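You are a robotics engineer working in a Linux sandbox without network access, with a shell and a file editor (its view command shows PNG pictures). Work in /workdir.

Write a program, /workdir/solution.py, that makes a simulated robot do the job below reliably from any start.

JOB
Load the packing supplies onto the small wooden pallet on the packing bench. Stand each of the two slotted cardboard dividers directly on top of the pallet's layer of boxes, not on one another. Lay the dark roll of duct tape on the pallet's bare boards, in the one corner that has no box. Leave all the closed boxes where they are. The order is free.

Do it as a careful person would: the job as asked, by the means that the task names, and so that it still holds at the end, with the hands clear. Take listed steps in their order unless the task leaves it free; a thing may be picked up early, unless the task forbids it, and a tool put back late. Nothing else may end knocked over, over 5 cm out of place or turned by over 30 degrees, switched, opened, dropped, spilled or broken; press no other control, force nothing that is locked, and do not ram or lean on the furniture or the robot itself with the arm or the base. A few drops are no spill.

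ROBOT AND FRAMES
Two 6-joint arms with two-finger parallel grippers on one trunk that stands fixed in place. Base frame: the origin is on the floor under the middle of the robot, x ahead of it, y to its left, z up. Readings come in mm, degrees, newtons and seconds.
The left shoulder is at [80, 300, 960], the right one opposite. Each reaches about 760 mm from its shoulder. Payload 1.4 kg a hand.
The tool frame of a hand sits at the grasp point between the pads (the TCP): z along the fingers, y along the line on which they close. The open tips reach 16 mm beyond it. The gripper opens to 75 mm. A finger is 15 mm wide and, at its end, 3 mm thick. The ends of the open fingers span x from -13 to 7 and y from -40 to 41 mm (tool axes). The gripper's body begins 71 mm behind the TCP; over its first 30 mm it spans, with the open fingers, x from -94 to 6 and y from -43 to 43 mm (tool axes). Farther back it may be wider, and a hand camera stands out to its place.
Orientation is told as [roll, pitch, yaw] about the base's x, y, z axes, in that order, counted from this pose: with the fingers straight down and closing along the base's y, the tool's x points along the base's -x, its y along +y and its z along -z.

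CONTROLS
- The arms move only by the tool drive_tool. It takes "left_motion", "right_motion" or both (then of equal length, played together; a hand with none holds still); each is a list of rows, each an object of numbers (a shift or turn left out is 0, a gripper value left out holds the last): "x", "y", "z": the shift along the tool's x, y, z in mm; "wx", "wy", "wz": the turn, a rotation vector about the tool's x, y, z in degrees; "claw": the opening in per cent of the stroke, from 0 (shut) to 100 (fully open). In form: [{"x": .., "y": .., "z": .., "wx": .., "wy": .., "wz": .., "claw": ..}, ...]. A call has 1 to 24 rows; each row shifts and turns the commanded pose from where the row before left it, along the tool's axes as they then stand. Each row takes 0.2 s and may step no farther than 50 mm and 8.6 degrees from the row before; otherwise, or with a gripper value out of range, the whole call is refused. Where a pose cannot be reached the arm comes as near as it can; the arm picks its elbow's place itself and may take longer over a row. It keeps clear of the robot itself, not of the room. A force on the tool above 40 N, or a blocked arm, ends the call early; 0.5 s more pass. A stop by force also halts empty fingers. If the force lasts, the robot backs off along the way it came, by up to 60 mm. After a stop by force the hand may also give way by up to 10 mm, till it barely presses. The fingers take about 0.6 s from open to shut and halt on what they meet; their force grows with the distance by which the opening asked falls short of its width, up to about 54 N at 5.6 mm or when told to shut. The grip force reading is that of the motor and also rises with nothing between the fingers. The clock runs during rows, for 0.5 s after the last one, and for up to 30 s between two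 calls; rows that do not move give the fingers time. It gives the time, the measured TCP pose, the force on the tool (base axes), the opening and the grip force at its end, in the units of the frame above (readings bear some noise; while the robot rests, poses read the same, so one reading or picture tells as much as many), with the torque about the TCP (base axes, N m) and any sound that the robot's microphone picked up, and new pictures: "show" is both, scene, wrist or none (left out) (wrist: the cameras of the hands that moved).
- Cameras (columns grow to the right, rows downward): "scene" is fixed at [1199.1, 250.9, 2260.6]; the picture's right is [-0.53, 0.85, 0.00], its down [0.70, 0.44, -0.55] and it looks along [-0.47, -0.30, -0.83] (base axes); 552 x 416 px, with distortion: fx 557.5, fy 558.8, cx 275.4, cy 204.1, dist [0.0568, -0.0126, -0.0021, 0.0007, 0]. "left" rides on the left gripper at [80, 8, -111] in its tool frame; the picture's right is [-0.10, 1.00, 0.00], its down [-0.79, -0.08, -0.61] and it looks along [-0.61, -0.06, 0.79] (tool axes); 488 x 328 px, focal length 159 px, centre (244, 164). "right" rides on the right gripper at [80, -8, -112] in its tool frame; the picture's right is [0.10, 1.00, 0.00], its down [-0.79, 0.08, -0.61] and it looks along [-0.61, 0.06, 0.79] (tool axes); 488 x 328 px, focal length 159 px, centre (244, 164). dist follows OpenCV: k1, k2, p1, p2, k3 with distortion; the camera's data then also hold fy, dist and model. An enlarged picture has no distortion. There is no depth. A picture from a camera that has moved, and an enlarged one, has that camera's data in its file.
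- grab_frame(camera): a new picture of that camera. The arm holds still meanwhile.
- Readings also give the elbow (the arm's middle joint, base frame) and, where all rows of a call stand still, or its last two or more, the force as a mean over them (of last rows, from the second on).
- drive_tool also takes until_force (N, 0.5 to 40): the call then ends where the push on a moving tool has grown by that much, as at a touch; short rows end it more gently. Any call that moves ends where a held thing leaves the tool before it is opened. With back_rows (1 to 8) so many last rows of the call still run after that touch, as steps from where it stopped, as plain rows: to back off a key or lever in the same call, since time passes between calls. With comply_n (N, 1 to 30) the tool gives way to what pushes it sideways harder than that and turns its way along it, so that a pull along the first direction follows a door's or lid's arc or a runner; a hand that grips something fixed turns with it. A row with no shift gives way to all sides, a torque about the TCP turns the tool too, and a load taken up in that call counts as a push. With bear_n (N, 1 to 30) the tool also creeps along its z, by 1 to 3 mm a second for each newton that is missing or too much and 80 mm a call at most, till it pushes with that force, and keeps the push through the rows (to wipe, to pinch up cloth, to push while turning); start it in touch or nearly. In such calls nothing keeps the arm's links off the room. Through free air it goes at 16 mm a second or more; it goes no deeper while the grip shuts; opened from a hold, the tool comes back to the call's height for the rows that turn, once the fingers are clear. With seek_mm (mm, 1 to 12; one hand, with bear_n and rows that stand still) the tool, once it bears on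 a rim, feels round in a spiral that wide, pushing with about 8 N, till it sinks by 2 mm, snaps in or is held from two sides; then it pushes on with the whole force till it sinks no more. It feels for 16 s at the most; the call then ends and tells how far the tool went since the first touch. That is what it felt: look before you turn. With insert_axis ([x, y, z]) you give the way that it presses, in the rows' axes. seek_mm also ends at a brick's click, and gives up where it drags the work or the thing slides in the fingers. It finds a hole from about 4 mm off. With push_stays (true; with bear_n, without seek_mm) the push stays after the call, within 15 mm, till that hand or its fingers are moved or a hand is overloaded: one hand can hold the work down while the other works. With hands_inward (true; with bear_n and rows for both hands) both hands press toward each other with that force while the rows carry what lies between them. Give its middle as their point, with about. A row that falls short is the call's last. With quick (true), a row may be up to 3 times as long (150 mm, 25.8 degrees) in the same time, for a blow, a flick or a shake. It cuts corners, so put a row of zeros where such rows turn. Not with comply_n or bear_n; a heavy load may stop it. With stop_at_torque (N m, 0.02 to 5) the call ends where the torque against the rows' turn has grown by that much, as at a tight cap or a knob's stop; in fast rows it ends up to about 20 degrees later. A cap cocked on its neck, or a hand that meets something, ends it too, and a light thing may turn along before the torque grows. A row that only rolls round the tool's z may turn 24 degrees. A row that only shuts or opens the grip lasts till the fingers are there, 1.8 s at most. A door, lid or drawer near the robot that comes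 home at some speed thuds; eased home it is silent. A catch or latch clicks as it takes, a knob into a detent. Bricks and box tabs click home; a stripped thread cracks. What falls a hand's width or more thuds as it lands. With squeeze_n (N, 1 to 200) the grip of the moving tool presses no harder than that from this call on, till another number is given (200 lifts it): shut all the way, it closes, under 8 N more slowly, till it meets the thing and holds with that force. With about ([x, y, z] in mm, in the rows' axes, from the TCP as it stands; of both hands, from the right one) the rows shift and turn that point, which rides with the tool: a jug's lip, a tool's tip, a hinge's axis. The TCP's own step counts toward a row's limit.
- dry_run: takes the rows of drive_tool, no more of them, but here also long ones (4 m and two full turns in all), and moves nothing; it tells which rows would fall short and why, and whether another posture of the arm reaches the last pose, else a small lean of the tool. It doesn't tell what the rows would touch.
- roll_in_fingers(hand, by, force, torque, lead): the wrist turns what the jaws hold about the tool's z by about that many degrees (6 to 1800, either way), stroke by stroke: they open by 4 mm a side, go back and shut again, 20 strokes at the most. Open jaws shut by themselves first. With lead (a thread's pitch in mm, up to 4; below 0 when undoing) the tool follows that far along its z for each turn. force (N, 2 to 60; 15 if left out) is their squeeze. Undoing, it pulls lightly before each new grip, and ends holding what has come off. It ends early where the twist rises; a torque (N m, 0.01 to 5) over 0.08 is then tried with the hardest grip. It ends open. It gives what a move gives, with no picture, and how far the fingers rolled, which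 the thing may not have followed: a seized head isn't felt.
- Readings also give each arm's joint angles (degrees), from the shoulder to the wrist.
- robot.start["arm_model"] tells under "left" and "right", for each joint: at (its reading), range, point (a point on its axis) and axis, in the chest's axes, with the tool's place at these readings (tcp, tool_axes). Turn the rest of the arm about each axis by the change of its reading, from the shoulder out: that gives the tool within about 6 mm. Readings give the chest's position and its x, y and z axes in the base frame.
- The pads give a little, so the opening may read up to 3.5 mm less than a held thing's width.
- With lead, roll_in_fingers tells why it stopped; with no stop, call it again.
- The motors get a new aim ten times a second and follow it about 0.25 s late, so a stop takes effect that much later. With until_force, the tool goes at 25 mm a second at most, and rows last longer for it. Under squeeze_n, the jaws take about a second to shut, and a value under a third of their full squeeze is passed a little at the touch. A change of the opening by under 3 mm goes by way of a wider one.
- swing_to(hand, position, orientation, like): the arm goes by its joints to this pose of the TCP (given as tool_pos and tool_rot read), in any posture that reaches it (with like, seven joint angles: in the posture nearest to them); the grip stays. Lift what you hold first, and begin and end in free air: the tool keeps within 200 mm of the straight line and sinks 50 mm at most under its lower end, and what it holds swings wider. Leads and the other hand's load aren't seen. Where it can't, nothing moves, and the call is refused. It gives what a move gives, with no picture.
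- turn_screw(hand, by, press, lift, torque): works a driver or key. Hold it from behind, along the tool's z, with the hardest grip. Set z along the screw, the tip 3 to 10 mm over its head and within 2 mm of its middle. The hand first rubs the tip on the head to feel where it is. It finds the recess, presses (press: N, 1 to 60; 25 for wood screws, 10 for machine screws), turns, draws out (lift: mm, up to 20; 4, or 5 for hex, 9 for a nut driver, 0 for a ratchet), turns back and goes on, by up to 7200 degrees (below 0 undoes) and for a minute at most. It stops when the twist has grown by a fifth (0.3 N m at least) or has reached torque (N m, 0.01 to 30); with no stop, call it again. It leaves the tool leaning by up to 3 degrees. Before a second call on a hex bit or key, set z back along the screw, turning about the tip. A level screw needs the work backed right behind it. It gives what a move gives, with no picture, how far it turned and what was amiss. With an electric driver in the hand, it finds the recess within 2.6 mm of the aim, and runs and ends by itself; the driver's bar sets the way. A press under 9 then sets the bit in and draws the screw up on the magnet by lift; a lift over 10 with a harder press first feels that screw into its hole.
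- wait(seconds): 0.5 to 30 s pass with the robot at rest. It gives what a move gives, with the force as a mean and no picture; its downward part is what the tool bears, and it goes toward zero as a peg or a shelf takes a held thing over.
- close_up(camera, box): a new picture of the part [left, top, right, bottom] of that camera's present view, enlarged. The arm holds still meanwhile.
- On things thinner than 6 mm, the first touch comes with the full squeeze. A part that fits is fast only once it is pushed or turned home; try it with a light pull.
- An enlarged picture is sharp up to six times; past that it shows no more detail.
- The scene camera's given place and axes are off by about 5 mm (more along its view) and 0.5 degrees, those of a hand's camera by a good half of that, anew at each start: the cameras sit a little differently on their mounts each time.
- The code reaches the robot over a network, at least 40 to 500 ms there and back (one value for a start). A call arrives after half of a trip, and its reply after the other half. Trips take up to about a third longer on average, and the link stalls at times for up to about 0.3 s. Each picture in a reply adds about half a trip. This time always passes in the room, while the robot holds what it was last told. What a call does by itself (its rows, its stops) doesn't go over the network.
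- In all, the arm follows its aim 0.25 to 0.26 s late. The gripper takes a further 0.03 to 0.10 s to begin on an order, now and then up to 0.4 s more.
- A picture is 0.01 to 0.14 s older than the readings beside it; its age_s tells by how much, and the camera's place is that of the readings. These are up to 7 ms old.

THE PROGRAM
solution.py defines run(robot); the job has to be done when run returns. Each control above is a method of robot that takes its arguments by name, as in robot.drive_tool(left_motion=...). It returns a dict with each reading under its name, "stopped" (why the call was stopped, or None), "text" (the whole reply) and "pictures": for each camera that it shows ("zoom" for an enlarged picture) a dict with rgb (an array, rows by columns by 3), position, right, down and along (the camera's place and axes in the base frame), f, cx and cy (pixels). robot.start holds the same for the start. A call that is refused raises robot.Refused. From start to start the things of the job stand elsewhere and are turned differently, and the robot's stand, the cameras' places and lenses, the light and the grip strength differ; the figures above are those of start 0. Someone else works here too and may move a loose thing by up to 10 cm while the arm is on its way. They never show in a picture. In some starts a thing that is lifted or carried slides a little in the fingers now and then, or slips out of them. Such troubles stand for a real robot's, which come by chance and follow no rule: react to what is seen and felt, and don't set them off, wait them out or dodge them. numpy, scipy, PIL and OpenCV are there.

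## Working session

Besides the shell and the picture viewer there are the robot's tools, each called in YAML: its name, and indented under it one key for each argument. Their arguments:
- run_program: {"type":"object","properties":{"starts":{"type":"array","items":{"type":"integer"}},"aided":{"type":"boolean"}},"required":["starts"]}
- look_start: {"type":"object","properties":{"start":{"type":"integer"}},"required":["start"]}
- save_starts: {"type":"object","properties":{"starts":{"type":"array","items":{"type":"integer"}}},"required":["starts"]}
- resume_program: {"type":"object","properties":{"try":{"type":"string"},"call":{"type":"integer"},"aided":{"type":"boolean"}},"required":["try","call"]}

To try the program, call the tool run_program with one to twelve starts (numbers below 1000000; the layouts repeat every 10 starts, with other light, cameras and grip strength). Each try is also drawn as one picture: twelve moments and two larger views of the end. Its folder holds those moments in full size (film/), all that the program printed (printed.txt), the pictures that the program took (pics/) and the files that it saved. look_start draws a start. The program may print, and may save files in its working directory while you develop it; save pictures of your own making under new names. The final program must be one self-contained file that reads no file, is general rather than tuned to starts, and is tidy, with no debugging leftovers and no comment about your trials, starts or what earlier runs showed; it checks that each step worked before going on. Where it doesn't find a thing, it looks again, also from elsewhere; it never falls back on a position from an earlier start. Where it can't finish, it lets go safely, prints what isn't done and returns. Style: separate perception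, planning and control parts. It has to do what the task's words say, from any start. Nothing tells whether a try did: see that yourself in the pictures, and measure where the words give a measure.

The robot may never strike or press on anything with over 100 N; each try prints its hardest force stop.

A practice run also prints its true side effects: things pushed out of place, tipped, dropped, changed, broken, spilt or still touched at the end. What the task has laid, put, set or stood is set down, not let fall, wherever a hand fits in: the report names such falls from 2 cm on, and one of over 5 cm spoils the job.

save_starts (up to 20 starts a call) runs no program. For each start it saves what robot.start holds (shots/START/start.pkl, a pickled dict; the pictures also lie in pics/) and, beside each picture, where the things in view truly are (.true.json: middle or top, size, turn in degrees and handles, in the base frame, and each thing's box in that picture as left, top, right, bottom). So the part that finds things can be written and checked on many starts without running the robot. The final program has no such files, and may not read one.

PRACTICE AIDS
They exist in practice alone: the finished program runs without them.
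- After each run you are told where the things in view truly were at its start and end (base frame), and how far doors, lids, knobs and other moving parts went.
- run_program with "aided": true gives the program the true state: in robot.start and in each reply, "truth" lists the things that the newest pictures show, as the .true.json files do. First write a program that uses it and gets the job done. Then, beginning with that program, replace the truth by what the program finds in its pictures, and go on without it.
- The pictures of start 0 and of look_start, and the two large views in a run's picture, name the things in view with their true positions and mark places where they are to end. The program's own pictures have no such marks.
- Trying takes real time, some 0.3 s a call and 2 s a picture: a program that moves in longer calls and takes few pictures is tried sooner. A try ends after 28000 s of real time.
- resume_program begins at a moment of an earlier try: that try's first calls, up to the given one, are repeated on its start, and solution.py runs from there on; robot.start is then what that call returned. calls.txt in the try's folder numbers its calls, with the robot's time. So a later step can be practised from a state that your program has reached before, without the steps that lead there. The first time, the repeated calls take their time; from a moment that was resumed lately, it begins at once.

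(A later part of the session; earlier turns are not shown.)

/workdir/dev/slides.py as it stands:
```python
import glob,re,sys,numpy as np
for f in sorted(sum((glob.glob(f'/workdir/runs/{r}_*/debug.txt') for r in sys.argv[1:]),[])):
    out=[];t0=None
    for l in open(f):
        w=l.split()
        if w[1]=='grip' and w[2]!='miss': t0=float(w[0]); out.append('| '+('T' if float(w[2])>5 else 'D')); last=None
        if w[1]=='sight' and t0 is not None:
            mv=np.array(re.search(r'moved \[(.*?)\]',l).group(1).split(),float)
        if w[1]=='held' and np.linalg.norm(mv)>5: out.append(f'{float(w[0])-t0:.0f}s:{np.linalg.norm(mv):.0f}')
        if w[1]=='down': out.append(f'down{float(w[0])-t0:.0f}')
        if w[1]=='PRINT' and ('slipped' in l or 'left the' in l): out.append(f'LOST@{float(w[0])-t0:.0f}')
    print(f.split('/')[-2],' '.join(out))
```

run_program:
  starts: [26,31,40,41,42,43,44,45,46,47,48,49]
  aided: true

```text
start 26: the program ran to its end; ended at 289 s after 224 calls; force stops 0; side effects: none; picture: runs/014_start26/film.png
truly, at the start (base frame, mm): small cardboard divider middle [520.0, 230.0, 1085.0], turned -90.0 degrees; pallet stack top [610.0, -250.0, 1070.0], turned -90.0 degrees; small cardboard divider middle [520.0, 229.0, 935.0], turned -90.0 degrees; duct tape middle [722.0, 276.0, 994.0], turned -94.0 degrees; free pallet corner top [475.0, -50.0, 960.0], turned -90.0 degrees; cardboard box middle [476.0, -448.0, 1015.0], turned -90.0 degrees; cardboard box middle [476.0, -250.0, 1015.0], turned -90.0 degrees; cardboard box middle [610.0, -448.0, 1015.0], turned -90.0 degrees; cardboard box middle [610.0, -250.0, 1015.0], turned -91.0 degrees; small wooden pallet middle [610.0, -250.0, 910.0], turned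 -90.0 degrees; cardboard box middle [730.0, 230.0, 915.0], turned -90.0 degrees
truly, at the end (base frame, mm): small cardboard divider middle [615.0, -387.0, 1145.0], turned -90.0 degrees; small cardboard divider middle [680.0, -161.0, 1145.0], turned -92.0 degrees; duct tape middle [482.0, -53.0, 984.0], turned -137.0 degrees; free pallet corner top [475.0, -50.0, 960.0], turned -90.0 degrees; cardboard box middle [476.0, -448.0, 1015.0], turned -90.0 degrees; cardboard box middle [476.0, -250.0, 1015.0], turned -90.0 degrees; cardboard box middle [610.0, -448.0, 1015.0], turned -90.0 degrees
truly, parts that move: right case flap turns from 0 (shut) to 165 (open) degrees: 125 at the start, 125 to 125 on the way, 125 at the end
Done: both dividers stand on the boxes and the tape lies in the free corner.

start 31: the program ran to its end; ended at 272 s after 236 calls; force stops 0; side effects: none; picture: runs/014_start31/film.png
truly, at the start (base frame, mm): small cardboard divider middle [520.0, 230.0, 1085.0], turned -90.0 degrees; pallet stack top [610.0, -250.0, 1070.0], turned -90.0 degrees; small cardboard divider middle [520.0, 229.0, 935.0], turned -90.0 degrees; duct tape middle [729.0, 265.0, 994.0], turned -75.0 degrees; free pallet corner top [475.0, -50.0, 960.0], turned -90.0 degrees; cardboard box middle [476.0, -448.0, 1015.0], turned -90.0 degrees; cardboard box middle [476.0, -250.0, 1015.0], turned -90.0 degrees; cardboard box middle [610.0, -448.0, 1015.0], turned -90.0 degrees; cardboard box middle [610.0, -250.0, 1015.0], turned -91.0 degrees; small wooden pallet middle [610.0, -250.0, 910.0], turned -90.0 degrees; cardboard box middle [730.0, 230.0, 915.0], turned -90.0 degrees
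truly, at the end (base frame, mm): small cardboard divider middle [599.0, -388.0, 1145.0], turned -90.0 degrees; small cardboard divider middle [672.0, -151.0, 1145.0], turned -90.0 degrees; duct tape middle [482.0, -55.0, 984.0], turned -113.0 degrees; free pallet corner top [475.0, -50.0, 960.0], turned -90.0 degrees; cardboard box middle [476.0, -448.0, 1015.0], turned -90.0 degrees; cardboard box middle [476.0, -250.0, 1015.0], turned -90.0 degrees; cardboard box middle [610.0, -448.0, 1015.0], turned -90.0 degrees
truly, parts that move: right case flap turns from 0 (shut) to 165 (open) degrees: 125 at the start, 125 to 125 on the way, 125 at the end
Done: both dividers stand on the boxes and the tape lies in the free corner.

start 40: the program ran to its end; ended at 257 s after 214 calls; force stops 0; side effects: none; picture: runs/014_start40/film.png
truly, at the start (base frame, mm): small cardboard divider middle [520.0, 180.0, 1085.0], turned -90.0 degrees; pallet stack top [610.0, -300.0, 1070.0], turned -90.0 degrees; small cardboard divider middle [520.0, 179.0, 935.0], turned -90.0 degrees; duct tape middle [730.0, 151.0, 994.0], turned -3.0 degrees; free pallet corner top [475.0, -100.0, 960.0], turned -90.0 degrees; cardboard box middle [476.0, -498.0, 1015.0], turned -90.0 degrees; cardboard box middle [476.0, -300.0, 1015.0], turned -90.0 degrees; cardboard box middle [610.0, -498.0, 1015.0], turned -90.0 degrees; cardboard box middle [610.0, -300.0, 1015.0], turned -91.0 degrees; small wooden pallet middle [610.0, -300.0, 910.0], turned -90.0 degrees
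truly, at the end (base frame, mm): small cardboard divider middle [614.0, -437.0, 1145.0], turned -90.0 degrees; small cardboard divider middle [675.0, -158.0, 1145.0], turned -90.0 degrees; duct tape middle [480.0, -105.0, 984.0], turned -46.0 degrees; free pallet corner top [475.0, -100.0, 960.0], turned -90.0 degrees; cardboard box middle [476.0, -498.0, 1015.0], turned -90.0 degrees; cardboard box middle [476.0, -300.0, 1015.0], turned -90.0 degrees; cardboard box middle [610.0, -498.0, 1015.0], turned -90.0 degrees
Done: both dividers stand on the boxes and the tape lies in the free corner.

start 41: the program ran to its end; ended at 306 s after 226 calls; force stops 0; side effects: none; picture: runs/014_start41/film.png
truly, at the start (base frame, mm): small cardboard divider middle [520.0, 230.0, 1085.0], turned -90.0 degrees; pallet stack top [610.0, -250.0, 1070.0], turned -90.0 degrees; small cardboard divider middle [520.0, 229.0, 935.0], turned -90.0 degrees; duct tape middle [729.0, 265.0, 994.0], turned -75.0 degrees; free pallet corner top [475.0, -50.0, 960.0], turned -90.0 degrees; cardboard box middle [476.0, -448.0, 1015.0], turned -90.0 degrees; cardboard box middle [476.0, -250.0, 1015.0], turned -90.0 degrees; cardboard box middle [610.0, -448.0, 1015.0], turned -90.0 degrees; cardboard box middle [610.0, -250.0, 1015.0], turned -91.0 degrees; small wooden pallet middle [610.0, -250.0, 910.0], turned -90.0 degrees; cardboard box middle [730.0, 230.0, 915.0], turned -90.0 degrees
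truly, at the end (base frame, mm): small cardboard divider middle [616.0, -387.0, 1145.0], turned -90.0 degrees; small cardboard divider middle [672.0, -169.0, 1145.0], turned -91.0 degrees; duct tape middle [481.0, -56.0, 984.0], turned -111.0 degrees; free pallet corner top [475.0, -50.0, 960.0], turned -90.0 degrees; cardboard box middle [476.0, -448.0, 1015.0], turned -90.0 degrees; cardboard box middle [476.0, -250.0, 1015.0], turned -90.0 degrees; cardboard box middle [610.0, -448.0, 1015.0], turned -90.0 degrees
truly, parts that move: right case flap turns from 0 (shut) to 165 (open) degrees: 125 at the start, 125 to 125 on the way, 125 at the end
Done: both dividers stand on the boxes and the tape lies in the free corner.

start 42: the program ran to its end; ended at 317 s after 237 calls; force stops 0; side effects: none; picture: runs/014_start42/film.png
truly, at the start (base frame, mm): small cardboard divider middle [520.0, 230.0, 1085.0], turned -90.0 degrees; pallet stack top [610.0, -250.0, 1070.0], turned -90.0 degrees; small cardboard divider middle [520.0, 229.0, 935.0], turned -90.0 degrees; duct tape middle [743.0, 231.0, 994.0], turned 18.0 degrees; free pallet corner top [475.0, -50.0, 960.0], turned -90.0 degrees; cardboard box middle [476.0, -448.0, 1015.0], turned -90.0 degrees; cardboard box middle [476.0, -250.0, 1015.0], turned -90.0 degrees; cardboard box middle [610.0, -448.0, 1015.0], turned -90.0 degrees; cardboard box middle [610.0, -250.0, 1015.0], turned -91.0 degrees; small wooden pallet middle [610.0, -250.0, 910.0], turned -90.0 degrees; cardboard box middle [730.0, 230.0, 915.0], turned -90.0 degrees
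truly, at the end (base frame, mm): small cardboard divider middle [597.0, -391.0, 1145.0], turned -91.0 degrees; small cardboard divider middle [669.0, -148.0, 1145.0], turned -90.0 degrees; duct tape middle [484.0, -56.0, 984.0], turned -18.0 degrees; free pallet corner top [475.0, -50.0, 960.0], turned -90.0 degrees; cardboard box middle [476.0, -448.0, 1015.0], turned -90.0 degrees; cardboard box middle [476.0, -250.0, 1015.0], turned -90.0 degrees; cardboard box middle [610.0, -448.0, 1015.0], turned -90.0 degrees
truly, parts that move: right case flap turns from 0 (shut) to 165 (open) degrees: 125 at the start, 125 to 125 on the way, 125 at the end
Done: both dividers stand on the boxes and the tape lies in the free corner.

start 43: the program ran to its end; ended at 258 s after 224 calls; force stops 0; side effects: none; picture: runs/014_start43/film.png
truly, at the start (base frame, mm): small cardboard divider middle [520.0, 230.0, 1085.0], turned -90.0 degrees; pallet stack top [610.0, -250.0, 1070.0], turned -90.0 degrees; small cardboard divider middle [520.0, 229.0, 935.0], turned -90.0 degrees; duct tape middle [732.0, 255.0, 994.0], turned -14.0 degrees; free pallet corner top [475.0, -50.0, 960.0], turned -90.0 degrees; cardboard box middle [476.0, -448.0, 1015.0], turned -90.0 degrees; cardboard box middle [476.0, -250.0, 1015.0], turned -90.0 degrees; cardboard box middle [610.0, -448.0, 1015.0], turned -90.0 degrees; cardboard box middle [610.0, -250.0, 1015.0], turned -91.0 degrees; small wooden pallet middle [610.0, -250.0, 910.0], turned -90.0 degrees; cardboard box middle [730.0, 230.0, 915.0], turned -90.0 degrees
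truly, at the end (base frame, mm): small cardboard divider middle [612.0, -391.0, 1145.0], turned -91.0 degrees; small cardboard divider middle [676.0, -107.0, 1145.0], turned -90.0 degrees; duct tape middle [481.0, -55.0, 984.0], turned -47.0 degrees; free pallet corner top [475.0, -50.0, 960.0], turned -90.0 degrees; cardboard box middle [476.0, -448.0, 1015.0], turned -90.0 degrees; cardboard box middle [476.0, -250.0, 1015.0], turned -90.0 degrees; cardboard box middle [610.0, -448.0, 1015.0], turned -90.0 degrees
truly, parts that move: right case flap turns from 0 (shut) to 165 (open) degrees: 125 at the start, 125 to 125 on the way, 125 at the end
Done: both dividers stand on the boxes and the tape lies in the free corner.

start 44: the program ran to its end; ended at 427 s after 254 calls; force stops 0; side effects: none; picture: runs/014_start44/film.png
truly, at the start (base frame, mm): small cardboard divider middle [470.0, 180.0, 1085.0], turned -90.0 degrees; pallet stack top [560.0, -300.0, 1070.0], turned -90.0 degrees; small cardboard divider middle [470.0, 179.0, 935.0], turned -90.0 degrees; duct tape middle [684.0, 214.0, 994.0], turned 73.0 degrees; free pallet corner top [425.0, -100.0, 960.0], turned -90.0 degrees; cardboard box middle [426.0, -498.0, 1015.0], turned -90.0 degrees; cardboard box middle [426.0, -300.0, 1015.0], turned -90.0 degrees; cardboard box middle [560.0, -498.0, 1015.0], turned -90.0 degrees; cardboard box middle [560.0, -300.0, 1015.0], turned -91.0 degrees; small wooden pallet middle [560.0, -300.0, 910.0], turned -90.0 degrees; cardboard box middle [680.0, 180.0, 915.0], turned -90.0 degrees
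truly, at the end (base frame, mm): small cardboard divider middle [561.0, -439.0, 1145.0], turned -91.0 degrees; small cardboard divider middle [620.0, -156.0, 1145.0], turned -88.0 degrees; duct tape middle [431.0, -110.0, 984.0], turned 36.0 degrees; free pallet corner top [425.0, -100.0, 960.0], turned -90.0 degrees; cardboard box middle [426.0, -498.0, 1015.0], turned -90.0 degrees; cardboard box middle [426.0, -300.0, 1015.0], turned -90.0 degrees; cardboard box middle [560.0, -498.0, 1015.0], turned -90.0 degrees
truly, parts that move: right case flap turns from 0 (shut) to 165 (open) degrees: 125 at the start, 125 to 125 on the way, 125 at the end
Setback: the divider is not where it was.
Setback: the divider is not where it was.
Done: both dividers stand on the boxes and the tape lies in the free corner.

start 45: the program ran to its end; ended at 269 s after 227 calls; force stops 0; side effects: none; picture: runs/014_start45/film.png
truly, at the start (base frame, mm): small cardboard divider middle [570.0, 180.0, 1085.0], turned -90.0 degrees; pallet stack top [660.0, -300.0, 1070.0], turned -90.0 degrees; small cardboard divider middle [570.0, 179.0, 935.0], turned -90.0 degrees; duct tape middle [776.0, 200.0, 994.0], turned -90.0 degrees; free pallet corner top [525.0, -100.0, 960.0], turned -90.0 degrees; cardboard box middle [526.0, -300.0, 1015.0], turned -90.0 degrees; cardboard box middle [526.0, -498.0, 1015.0], turned -90.0 degrees; small wooden pallet middle [660.0, -300.0, 910.0], turned -90.0 degrees; cardboard box middle [660.0, -300.0, 1015.0], turned -91.0 degrees; cardboard box middle [780.0, 180.0, 915.0], turned -90.0 degrees; cardboard box middle [660.0, -498.0, 1015.0], turned -90.0 degrees; cardboard box middle [660.0, -102.0,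 1015.0], turned -90.0 degrees
truly, at the end (base frame, mm): small cardboard divider middle [640.0, -450.0, 1145.0], turned -90.0 degrees; small cardboard divider middle [719.0, -219.0, 1145.0], turned -90.0 degrees; duct tape middle [530.0, -106.0, 984.0], turned -136.0 degrees; free pallet corner top [525.0, -100.0, 960.0], turned -90.0 degrees; cardboard box middle [526.0, -498.0, 1015.0], turned -90.0 degrees; cardboard box middle [526.0, -300.0, 1015.0], turned -90.0 degrees
truly, parts that move: right case flap turns from 0 (shut) to 165 (open) degrees: 125 at the start, 125 to 125 on the way, 125 at the end
Done: both dividers stand on the boxes and the tape lies in the free corner.

start 46: the program ran to its end; ended at 289 s after 229 calls; force stops 0; side effects: none; picture: runs/014_start46/film.png
truly, at the start (base frame, mm): small cardboard divider middle [520.0, 230.0, 1085.0], turned -90.0 degrees; pallet stack top [610.0, -250.0, 1070.0], turned -90.0 degrees; small cardboard divider middle [520.0, 229.0, 935.0], turned -90.0 degrees; duct tape middle [722.0, 276.0, 994.0], turned -94.0 degrees; free pallet corner top [475.0, -50.0, 960.0], turned -90.0 degrees; cardboard box middle [476.0, -448.0, 1015.0], turned -90.0 degrees; cardboard box middle [476.0, -250.0, 1015.0], turned -90.0 degrees; cardboard box middle [610.0, -448.0, 1015.0], turned -90.0 degrees; cardboard box middle [610.0, -250.0, 1015.0], turned -91.0 degrees; small wooden pallet middle [610.0, -250.0, 910.0], turned -90.0 degrees; cardboard box middle [730.0, 230.0, 915.0], turned -90.0 degrees
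truly, at the end (base frame, mm): small cardboard divider middle [615.0, -386.0, 1145.0], turned -90.0 degrees; small cardboard divider middle [668.0, -106.0, 1145.0], turned -89.0 degrees; duct tape middle [480.0, -55.0, 984.0], turned -128.0 degrees; free pallet corner top [475.0, -50.0, 960.0], turned -90.0 degrees; cardboard box middle [476.0, -448.0, 1015.0], turned -90.0 degrees; cardboard box middle [476.0, -250.0, 1015.0], turned -90.0 degrees; cardboard box middle [610.0, -448.0, 1015.0], turned -90.0 degrees
truly, parts that move: right case flap turns from 0 (shut) to 165 (open) degrees: 125 at the start, 125 to 125 on the way, 125 at the end
Done: both dividers stand on the boxes and the tape lies in the free corner.

start 47: the program ran to its end; ended at 288 s after 223 calls; force stops 0; side effects: none; picture: runs/014_start47/film.png
truly, at the start (base frame, mm): small cardboard divider middle [520.0, 230.0, 1085.0], turned -90.0 degrees; pallet stack top [610.0, -250.0, 1070.0], turned -90.0 degrees; small cardboard divider middle [520.0, 229.0, 935.0], turned -90.0 degrees; duct tape middle [716.0, 182.0, 994.0], turned -91.0 degrees; free pallet corner top [475.0, -50.0, 960.0], turned -90.0 degrees; cardboard box middle [476.0, -448.0, 1015.0], turned -90.0 degrees; cardboard box middle [476.0, -250.0, 1015.0], turned -90.0 degrees; cardboard box middle [610.0, -448.0, 1015.0], turned -90.0 degrees; cardboard box middle [610.0, -250.0, 1015.0], turned -91.0 degrees; small wooden pallet middle [610.0, -250.0, 910.0], turned -90.0 degrees; cardboard box middle [730.0, 230.0, 915.0], turned -90.0 degrees
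truly, at the end (base frame, mm): small cardboard divider middle [618.0, -387.0, 1145.0], turned -90.0 degrees; small cardboard divider middle [670.0, -107.0, 1145.0], turned -89.0 degrees; duct tape middle [481.0, -55.0, 984.0], turned -123.0 degrees; free pallet corner top [475.0, -50.0, 960.0], turned -90.0 degrees; cardboard box middle [476.0, -448.0, 1015.0], turned -90.0 degrees; cardboard box middle [476.0, -250.0, 1015.0], turned -90.0 degrees; cardboard box middle [610.0, -448.0, 1015.0], turned -90.0 degrees
Done: both dividers stand on the boxes and the tape lies in the free corner.

start 48: the program ran to its end; ended at 348 s after 291 calls; force stops 0; side effects: none; picture: runs/014_start48/film.png
truly, at the start (base frame, mm): small cardboard divider middle [470.0, 180.0, 1085.0], turned -90.0 degrees; pallet stack top [560.0, -300.0, 1070.0], turned -90.0 degrees; small cardboard divider middle [470.0, 179.0, 935.0], turned -90.0 degrees; duct tape middle [682.0, 201.0, 994.0], turned -6.0 degrees; free pallet corner top [425.0, -100.0, 960.0], turned -90.0 degrees; cardboard box middle [426.0, -498.0, 1015.0], turned -90.0 degrees; cardboard box middle [426.0, -300.0, 1015.0], turned -90.0 degrees; cardboard box middle [560.0, -498.0, 1015.0], turned -90.0 degrees; cardboard box middle [560.0, -300.0, 1015.0], turned -91.0 degrees; small wooden pallet middle [560.0, -300.0, 910.0], turned -90.0 degrees; cardboard box middle [680.0, 180.0, 915.0], turned -90.0 degrees
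truly, at the end (base frame, mm): small cardboard divider middle [567.0, -438.0, 1145.0], turned -89.0 degrees; small cardboard divider middle [618.0, -154.0, 1145.0], turned -88.0 degrees; duct tape middle [432.0, -106.0, 984.0], turned -38.0 degrees; free pallet corner top [425.0, -100.0, 960.0], turned -90.0 degrees; cardboard box middle [426.0, -498.0, 1015.0], turned -90.0 degrees; cardboard box middle [426.0, -300.0, 1015.0], turned -90.0 degrees; cardboard box middle [560.0, -498.0, 1015.0], turned -90.0 degrees; cardboard box middle [559.0, -300.0, 1015.0], turned -90.0 degrees
truly, parts that move: right case flap turns from 0 (shut) to 165 (open) degrees: 125 at the start, 125 to 125 on the way, 125 at the end
Setback: the divider is not where it was.
Done: both dividers stand on the boxes and the tape lies in the free corner.

start 49: the program ran to its end; ended at 269 s after 227 calls; force stops 0; side effects: none; picture: runs/014_start49/film.png
truly, at the start (base frame, mm): small cardboard divider middle [520.0, 230.0, 1085.0], turned -90.0 degrees; pallet stack top [610.0, -250.0, 1070.0], turned -90.0 degrees; small cardboard divider middle [520.0, 229.0, 935.0], turned -90.0 degrees; duct tape middle [727.0, 205.0, 994.0], turned 93.0 degrees; free pallet corner top [475.0, -50.0, 960.0], turned -90.0 degrees; cardboard box middle [476.0, -448.0, 1015.0], turned -90.0 degrees; cardboard box middle [476.0, -250.0, 1015.0], turned -90.0 degrees; cardboard box middle [610.0, -448.0, 1015.0], turned -90.0 degrees; cardboard box middle [610.0, -250.0, 1015.0], turned -91.0 degrees; small wooden pallet middle [610.0, -250.0, 910.0], turned -90.0 degrees; cardboard box middle [730.0, 230.0, 915.0], turned -90.0 degrees
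truly, at the end (base frame, mm): small cardboard divider middle [609.0, -388.0, 1145.0], turned -89.0 degrees; small cardboard divider middle [674.0, -119.0, 1145.0], turned -90.0 degrees; duct tape middle [487.0, -59.0, 984.0], turned 59.0 degrees; free pallet corner top [475.0, -50.0, 960.0], turned -90.0 degrees; cardboard box middle [476.0, -448.0, 1015.0], turned -90.0 degrees; cardboard box middle [476.0, -250.0, 1015.0], turned -90.0 degrees; cardboard box middle [610.0, -448.0, 1015.0], turned -90.0 degrees
Done: both dividers stand on the boxes and the tape lies in the free corner.
```

```bash
cd /workdir; python3 dev/slides.py 014; for s in 44 48; do echo == $s; grep -v "learn\|rough" runs/014_start$s/debug.txt | awk '$1>95 && $1<290' | grep -B7 -A12 "PRINT Setback" | cut -c1-200; done
```

```text
014_start26 | D down32 | D 5s:6 19s:7 down39 | T 6s:12 down37
014_start31 | D 5s:5 13s:18 down35 | D 14s:15 down32 | T down33
014_start40 | D down29 | D down30 | T 6s:21 down33
014_start41 | D down37 | D down43 | T down37
014_start42 | D 15s:25 down45 | D 16s:10 down39 | T 7s:6 down42
014_start43 | D down31 | D 4s:7 down28 | T 6s:5 down33
014_start44 | D down44 | D down41 | T down41
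014_start45 | D down29 | D down32 | T 6s:18 down34
014_start46 | D down38 | D 14s:7 down30 | T down38
014_start47 | D down33 | D 6s:6 down32 | T 6s:7 down36
014_start48 | D 6s:5 down34 | D down31 | D down24 | T 6s:6 down32
014_start49 | D 13s:7 down33 | D 14s:26 24s:10 down32 | T 6s:5 down33
== 44
143 measure 20 divider <[462.5 180.8 856.7] yaw 0.2 tilt 0.4 s 0.86 n 70> moved [-1.6 -0.3 -0.3]
143 measure 21 tape <[676.8 214.2 963.6] yaw 0.0 tilt 0.2 s 0.86 n 78> moved [-0.2  0.  -0.4]
143 survey divider True [ 550.9 -439.8 1062.2] -2; divider True [462.5 180.8 856.7] 0; tape True [676.8 214.2 963.6] 0;
143 plan divider [462.5 180.8 856.7] right [-40. -41. 118.] pitch 75.00 [ 612.  -159.  1064.1] -0.23
149 new way False
149 route right [ 340. -284. 1175.] [ 297.  139. 1006.]
158 sight 22 divider <[482.1 153.8 854.2] yaw -0.4 tilt 1.5 s 0.46 n 50> moved [ 19.6 -27.1  -2.5] tcp in thing [-187.7  -18.4  147.9]
158 PRINT Setback: the divider is not where it was.
158 new way False
158 route right [ 325. -135. 1115.] [ 259. -538. 1240.]
169 measure 23 divider <[ 550.8 -439.8 1062.2] yaw -1.6 tilt 0.3 s 0.93 n 58> moved [-0.1  0.  -0. ]
169 measure 24 divider <[468.6 171.  845.7] yaw -0.6 tilt 0.4 s 0.50 n 69> moved [  6.   -9.9 -11. ]
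169 measure 25 tape <[677.  214.2 963.9] yaw 0.0 tilt 0.1 s 0.85 n 78> moved [ 0.2 -0.1  0.3]
169 measure 26 divider <[ 552.5 -357.9 1060.9] yaw -1.8 tilt 0.3 s 0.46 n 55> moved [-0.5 -0.7 -1.3]
169 new way False
169 route right [ 140. -600. 1240.]
180 new way False
180 route left [ 140.  599. 1240.]
182 measure 27 divider <[468.8 170.9 846. ] yaw -0.6 tilt 0.4 s 0.49 n 69> moved [  6.2  -9.9 -10.7]
182 measure 28 divider <[ 552.7 -357.8 1061. ] yaw -1.7 tilt 0.3 s 0.47 n 55> moved [-0.9 -1.2 -1.9]
--
209 route left [ 259.  537. 1240.]
211 survey divider True [ 550.8 -439.8 1062.2] -2; divider True [467.9 245.8 845. ] 1; tape True [677.  214.2 963.9] 0;
211 plan divider [467.9 245.8 845. ] right [-40. -41. 118.] pitch 75.00 [ 612.  -159.  1064.1] -0.23
212 new way False
212 route right [ 329. -287. 1208.] [306. 203. 998.]
223 sight 32 divider <[483.5 238.3 856. ] yaw -0.7 tilt 0.7 s 0.71 n 49> moved [15.6 -7.5 11. ] tcp in thing [-176.9  -37.4  144. ]
223 measure 33 divider <[472.3 252.3 858.1] yaw -0.2 tilt 1.6 s 0.84 n 69> moved [ 4.4  6.4 13.1]
223 PRINT Setback: the divider is not where it was.
223 new way False
223 route right [ 342. -170. 1137.] [ 259. -538. 1240.]
236 measure 34 divider <[ 550.9 -439.7 1062.2] yaw -1.6 tilt 0.3 s 0.93 n 58> moved [0. 0. 0.]
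236 measure 35 divider <[474.3 252.1 856.5] yaw -0.2 tilt 0.5 s 0.85 n 69> moved [ 6.4  6.2 11.5]
236 measure 36 tape <[677.  214.2 963.9] yaw 0.0 tilt 0.1 s 0.85 n 78> moved [0.  0.1 0. ]
236 survey divider True [ 550.9 -439.7 1062.2] -2; divider True [474.3 252.1 856.5] -0; tape True [677.  214.2 963.9] 0;
236 plan divider [474.3 252.1 856.5] right [-40. -41. 118.] pitch 80.00 [ 612.  -159.  1064.1] -0.23
242 new way False
242 route right [ 354. -266. 1178.] [ 308.  211. 1006.]
252 sight 37 divider <[485.6 239.2 856.8] yaw -0.9 tilt 1.4 s 0.74 n 48> moved [ 11.2 -12.9   0.3] tcp in thing [-178.3  -30.7  147.8]
252 plan divider [476.  251.1 857.5] right [-40. -41. 118.] pitch 80.00 [ 612.  -159.  1064.1] -0.23
256 new way False
== 48
114 measure 19 tape <[680.  201.1 964.6] yaw 0.0 tilt 0.1 s 0.87 n 79> moved [-0.   0.1 -0.2]
114 survey divider True [ 561.1 -439.5 1063.7] 1; divider True [468.7 181.7 858.3] -0; tape True [680.  201.1 964.6] 0;
114 plan divider [468.7 181.7 858.3] right [-40. -41. 118.] pitch 75.00 [ 617.  -159.1 1065.7] -0.31
118 new way False
118 route right [ 339. -285. 1179.] [ 303.  141. 1008.]
126 sight 20 divider <[504.9 152.1 855.3] yaw -0.2 tilt 1.6 s 0.51 n 50> moved [ 36.1 -29.6  -2.9] tcp in thing [-203.4   -7.2  148.4]
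126 measure 21 divider <[469.8 178.  858.2] yaw -0.5 tilt 0.9 s 0.02 n 70> moved [ 1.  -3.7 -0.1]
126 PRINT Setback: the divider is not where it was.
126 new way False
126 route right [ 320.  -68. 1097.] [ 259. -537. 1240.]
136 measure 22 divider <[ 561.1 -439.6 1063.7] yaw 1.1 tilt 0.6 s 0.94 n 56> moved [-0.  -0.1  0. ]
136 measure 23 divider <[491.8 153.9 875.1] yaw 0.2 tilt 1.6 s 0.28 n 69> moved [ 23.  -27.8  16.9]
136 measure 24 tape <[680.  201.  964.8] yaw -0.0 tilt 0.1 s 0.88 n 79> moved [ 0.  -0.   0.2]
136 measure 25 divider <[514.8 233.3 858. ] yaw 0.3 tilt 0.1 s 0.84 n 66> moved [ 2.1 -0.2  1.8]
136 measure 26 divider <[ 558.8 -358.3 1062. ] yaw 0.9 tilt 0.5 s 0.50 n 54> moved [-2.5 -3.4 -3.3]
136 survey divider True [ 561.1 -439.6 1063.7] 1; divider True [514.8 233.3 858. ] 0; tape True [680.  201.  964.8] -0;
136 plan divider [514.8 233.3 858. ] right [-40. -41. 118.] pitch 75.00 [ 617.  -159.1 1065.7] -0.31
145 new way False
145 route right [ 374. -252. 1169.] [ 348.  191. 1006.]
154 sight 27 divider <[507.9 236.2 855.8] yaw 0.6 tilt 1.3 s 0.87 n 49> moved [-6.9  2.9 -2.2] tcp in thing [-161.3  -40.4  150.8]
```

```bash
cd /workdir && for d in runs/014_*; do echo $d; grep -A1 " down " $d/debug.txt | grep -v "^--" | paste - - | cut -c1-170; done; grep -c "new way True" runs/014_*/debug.txt | tr '\n' ' '
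```

```text
runs/014_start26
109 down True [ 3.4 -0.7 -0.6]	109 TRUE ([613.0, -387.0, 1147.0], -90.0, 2) ([519.0, 230.0, 935.0], -90.0, 0)
191 down True [ 9.7 -1.7  1.3]	191 TRUE ([615.0, -387.0, 1145.0], -90.0, 0) ([677.0, -160.0, 1148.0], -92.0, 2)
273 down True [ 4.9 -3.9  2.3]	273 TRUE ([481.0, -53.0, 987.0], -137.0, 3)
runs/014_start31
112 down False [-12.5  -2.1   0.5]	112 TRUE ([605.0, -387.0, 1149.0], -90.0, 4) ([519.0, 229.0, 935.0], -90.0, 0)
186 down True [ 1.8 -0.2 -0.8]	186 TRUE ([599.0, -388.0, 1145.0], -90.0, 0) ([671.0, -152.0, 1146.0], -90.0, 1)
259 down True [ 5.4 -4.   2. ]	259 TRUE ([482.0, -55.0, 987.0], -113.0, 3)
runs/014_start40
100 down True [ 2.1 -0.7 -0. ]	100 TRUE ([611.0, -436.0, 1147.0], -90.0, 2) ([520.0, 179.0, 935.0], -90.0, 0)
166 down True [ 4.2  1.6 -1.4]	166 TRUE ([614.0, -437.0, 1145.0], -90.0, 0) ([673.0, -158.0, 1145.0], -90.0, 1)
243 down True [ 3.3 -4.5  2.2]	243 TRUE ([480.0, -106.0, 986.0], -46.0, 2)
runs/014_start41
119 down True [ 4.  -1.   1.6]	119 TRUE ([612.0, -387.0, 1149.0], -90.0, 2) ([520.0, 230.0, 935.0], -90.0, 0)
208 down True [1.6 2.9 3. ]	208 TRUE ([616.0, -387.0, 1145.0], -90.0, 0) ([670.0, -170.0, 1148.0], -92.0, 2)
290 down True [ 3.7 -5.   1.3]	290 TRUE ([480.0, -56.0, 986.0], -111.0, 2)
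runs/014_start42
128 down False [-16.2  -3.4   2.7]	128 TRUE ([605.0, -389.0, 1151.0], -90.0, 6) ([520.0, 230.0, 935.0], -90.0, 0)
212 down True [-2.3  1.7  1.2]	212 TRUE ([597.0, -391.0, 1145.0], -91.0, 0) ([670.0, -148.0, 1147.0], -90.0, 1)
302 down True [ 6.2 -5.8  1.2]	302 TRUE ([484.0, -56.0, 987.0], -18.0, 3)
runs/014_start43
102 down False [-1.5 -1.5 -2.8]	102 TRUE ([613.0, -391.0, 1145.0], -91.0, 1) ([520.0, 229.0, 935.0], -90.0, 0)
173 down True [2.3 1.1 0.7]	173 TRUE ([611.0, -391.0, 1145.0], -91.0, 0) ([673.0, -108.0, 1146.0], -90.0, 2)
245 down True [ 3.9 -3.9  0.7]	245 TRUE ([481.0, -55.0, 986.0], -47.0, 2)
runs/014_start44
134 down True [-0.9 -2.1 -1.8]	134 TRUE ([562.0, -439.0, 1146.0], -91.0, 1) ([470.0, 179.0, 935.0], -90.0, 0)
315 down True [ 0.8  2.5 -1.2]	315 TRUE ([561.0, -439.0, 1145.0], -91.0, 0) ([620.0, -157.0, 1147.0], -88.0, 1)
408 down True [ 4.3 -6.6  0.4]	408 TRUE ([431.0, -110.0, 986.0], 36.0, 2)
runs/014_start45
107 down True [ 1.8 -1.7  1.9]	107 TRUE ([639.0, -450.0, 1146.0], -90.0, 1) ([570.0, 179.0, 935.0], -90.0, 0)
177 down True [-1.8 -1.2 -0.1]	177 TRUE ([640.0, -450.0, 1145.0], -90.0, 0) ([720.0, -220.0, 1146.0], -90.0, 0)
254 down True [ 2.9 -3.9 -0.1]	254 TRUE ([529.0, -106.0, 986.0], -136.0, 2)
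runs/014_start46
116 down True [ 4.8 -0.9 -0.8]	116 TRUE ([613.0, -386.0, 1148.0], -90.0, 2) ([520.0, 230.0, 935.0], -90.0, 0)
190 down True [-1.7  2.3 -1.2]	190 TRUE ([615.0, -386.0, 1145.0], -90.0, 0) ([668.0, -106.0, 1146.0], -89.0, 1)
274 down True [ 4.8 -4.4  2.8]	274 TRUE ([480.0, -55.0, 987.0], -128.0, 3)
runs/014_start47
110 down True [ 3.6 -1.7 -1.1]	110 TRUE ([615.0, -387.0, 1147.0], -90.0, 2) ([521.0, 230.0, 935.0], -90.0, 0)
188 down True [-1.7  1.8  0. ]	188 TRUE ([618.0, -387.0, 1145.0], -90.0, 0) ([671.0, -107.0, 1146.0], -89.0, 1)
274 down True [ 4.4 -2.7  2.4]	274 TRUE ([481.0, -54.0, 986.0], -123.0, 2)
runs/014_start48
107 down True [ 5.4 -1.5 -1.9]	107 TRUE ([565.0, -438.0, 1146.0], -89.0, 2) ([471.0, 180.0, 935.0], -90.0, 0)
202 down True [ 4.4  1.1 -0.3]	202 TRUE ([567.0, -439.0, 1145.0], -89.0, 0) ([625.0, -160.0, 1146.0], -90.0, 2)
261 down True [-2.4  5.3  2.3]	261 TRUE ([567.0, -438.0, 1145.0], -89.0, 0) ([619.0, -155.0, 1148.0], -88.0, 2)
333 down True [ 4.3 -4.9  1.1]	333 TRUE ([432.0, -106.0, 986.0], -38.0, 2)
runs/014_start49
106 down False [-4.6 -1.8 -1.5]	106 TRUE ([610.0, -388.0, 1146.0], -89.0, 1) ([521.0, 230.0, 935.0], -90.0, 0)
182 down True [1.  0.3 8. ]	182 TRUE ([609.0, -388.0, 1145.0], -89.0, 0) ([672.0, -119.0, 1147.0], -90.0, 2)
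256 down True [ 4.8 -5.7  4.6]	256 TRUE ([486.0, -58.0, 986.0], 59.0, 2)
runs/014_start26/debug.txt:1 runs/014_start31/debug.txt:0 runs/014_start40/debug.txt:1 runs/014_start41/debug.txt:0 runs/014_start42/debug.txt:1 runs/014_start43/debug.txt:1 runs/014_start44/debug.txt:0 runs/014_start45/debug.txt:1 runs/014_start46/debug.txt:1 runs/014_start47/debug.txt:1 runs/014_start48/debug.txt:0 runs/014_start49/debug.txt:0 
```

```bash
cd /workdir && grep rough runs/014_start44/debug.txt | awk '$1>160' | cut -c1-420; for s in 40 45 42 47; do echo == $s; awk '/plan tape/{f=1} f' runs/014_start$s/debug.txt | grep "grip\|held\|route\|new way\|hover\|TRUE" | cut -c1-170; done
```

```text
169 rough divider <[ 484.6 -435.2  964.8] yaw -1.5 tilt 0.0 s 0.20 n 12> <[ 420.  -530.   854.1] yaw -2.0 tilt 0.0 s 0.00 n 0> <[ 515.5 -402.2 1002.9] yaw 1.0 tilt 0.0 s 0.12 n 18> <[ 553.  -357.3 1062.2] yaw -2.1 tilt 0.0 s 0.45 n 58>
182 rough divider <[ 484.4 -436.8  965.4] yaw -1.3 tilt 0.0 s 0.18 n 12> <[ 420.  -530.   854.1] yaw -2.0 tilt 0.0 s 0.00 n 0> <[ 515.1 -407.  1004.8] yaw -2.7 tilt 0.0 s 0.24 n 26> <[ 553.7 -356.6 1062.9] yaw -2.0 tilt 0.0 s 0.44 n 58>
195 rough divider <[ 567.9 -191.2 1057.8] yaw -89.5 tilt 0.0 s 0.33 n 24> <[ 593.  -190.5 1061.5] yaw -89.4 tilt 0.0 s 0.22 n 24> <[1048.2 -195.7 1063.9] yaw -88.3 tilt 0.0 s 0.26 n 24> <[463.1 151.8 855.4] yaw 3.0 tilt 0.0 s 0.42 n 35> <[1033.2 -187.8 1002.8] yaw -89.5 tilt 0.0 s 0.21 n 24> <[466.1 239.  851. ] yaw 0.0 tilt 0.0 s 0.65 n 44>
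== 40
180 new way False
180 route left [ 421.  414. 1232.] [ 646.  140. 1107.]
189 new way False
189 route left [ 652.  138. 1110.]
207 grip miss [ 1.8 -1.  -0.2] [-0.9  0.6 -1.2] thing [734.7 155.7 970. ]
207 TRUE ([730.0, 151.0, 994.0], -3.0, 0)
210 grip 21.80 54.00
216 held 20.30 5.20 [-21.1 -41.8  48.4] pitch 64.25 64.25
216 new way True
216 route left [ 486.   67. 1029.] [ 409.   30. 1046.] [ 435. -119. 1069.]
225 held 20.30 0.56 [-20.6 -41.9  48.1] pitch 63.38 63.38
225 hover [-5.6  4.2 59.3] 0.28
228 held 20.30 1.50 [-20.6 -41.6  48.2] pitch 63.73 63.73
228 hover [-0.8 -0.3 66.4] 1.69
233 held 20.30 0.34 [-20.5 -42.   48.1] pitch 63.33 63.33
233 hover [-0.6 -0.9 36.3] 0.35
243 TRUE ([480.0, -106.0, 986.0], -46.0, 2)
247 new way False
247 route left [ 399.  200. 1146.] [ 259.  537. 1240.]
== 45
190 new way False
190 route left [ 374.  446. 1222.] [ 701.  175. 1114.]
200 new way False
200 route left [ 691.  177. 1109.]
217 grip miss [ 2.8  1.3 -1.9] [-0.5  0.3 -1.3] thing [770.6 200.8 965.9]
217 TRUE ([776.0, 200.0, 994.0], -90.0, 0)
220 grip 22.50 53.90
226 held 21.20 4.95 [-15.2 -43.6  49.8] pitch 71.78 71.78
226 new way True
226 route left [ 529.   67. 1043.] [ 469.    6. 1046.] [ 493. -129. 1074.]
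235 held 21.20 0.39 [-15.7 -44.2  50.4] pitch 72.55 72.55
235 hover [11.9  2.8 68.4] 0.84
239 held 21.20 0.86 [-15.3 -43.6  49.9] pitch 71.37 71.37
239 hover [ 1.4 -0.3 61.4] 0.31
244 held 21.20 0.76 [-15.3 -43.2  50. ] pitch 71.50 71.50
244 hover [-0.4  2.2 38.2] 0.89
254 TRUE ([529.0, -106.0, 986.0], -136.0, 2)
259 new way False
259 route left [ 466.   67. 1100.] [ 259.  537. 1240.]
== 42
227 new way False
227 route left [ 419.  419. 1207.] [ 656.  209. 1106.]
236 new way False
236 route left [ 662.  207. 1110.]
256 grip miss [0.8 0.6 0.6] [ 0.1  0.1 -0. ] thing [742.5 233.5 970.2]
256 TRUE ([743.0, 231.0, 994.0], 18.0, 0)
260 grip 21.20 54.00
267 held 21.20 0.15 [ -9.4 -46.3  48.5] pitch 67.20 67.20
267 new way True
267 route left [ 487.  116. 1034.] [ 414.   63. 1049.] [ 436.  -79. 1072.]
277 held 21.20 0.50 [ -9.4 -45.9  48.6] pitch 67.19 67.19
277 hover [-9.9 -2.4 55. ] 1.02
281 held 21.20 1.01 [ -9.6 -45.9  48.5] pitch 67.30 67.30
281 hover [ 1.  -2.2 65. ] 1.09
287 held 21.20 0.23 [ -9.5 -46.6  48.8] pitch 67.48 67.48
287 hover [ 1.   0.6 36.5] 0.17
302 TRUE ([484.0, -56.0, 987.0], -18.0, 3)
307 new way False
307 route left [ 397.  162. 1127.] [ 259.  537. 1240.]
== 47
203 new way False
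203 route left [ 632.  171. 1103.]
213 new way False
213 route left [ 640.  169. 1108.]
234 grip miss [ 2.5  0.8 -0.6] [-0.8 -0.  -0.5] thing [723.6 189.8 969.9]
234 TRUE ([716.0, 182.0, 994.0], -91.0, 0)
238 grip 21.80 58.20
244 held 21.40 0.53 [-12.3 -45.5  45. ] pitch 62.79 62.79
244 new way True
244 route left [ 482.  114. 1033.] [ 419.   59. 1037.] [ 445.  -76. 1065.]
253 held 21.40 0.56 [-12.  -44.9  45. ] pitch 62.66 62.66
253 hover [-6.9 -3.4 62.3] 0.24
257 held 21.40 0.90 [-12.  -45.1  44.7] pitch 62.58 62.58
257 hover [-1.  -0.2 65.1] 0.90
263 held 21.40 0.12 [-11.8 -44.8  44.9] pitch 62.63 62.63
263 hover [ 0.2 -0.7 35.9] 0.17
274 TRUE ([481.0, -54.0, 986.0], -123.0, 2)
279 new way False
279 route left [ 393.  165. 1133.] [ 259.  537. 1240.]
```

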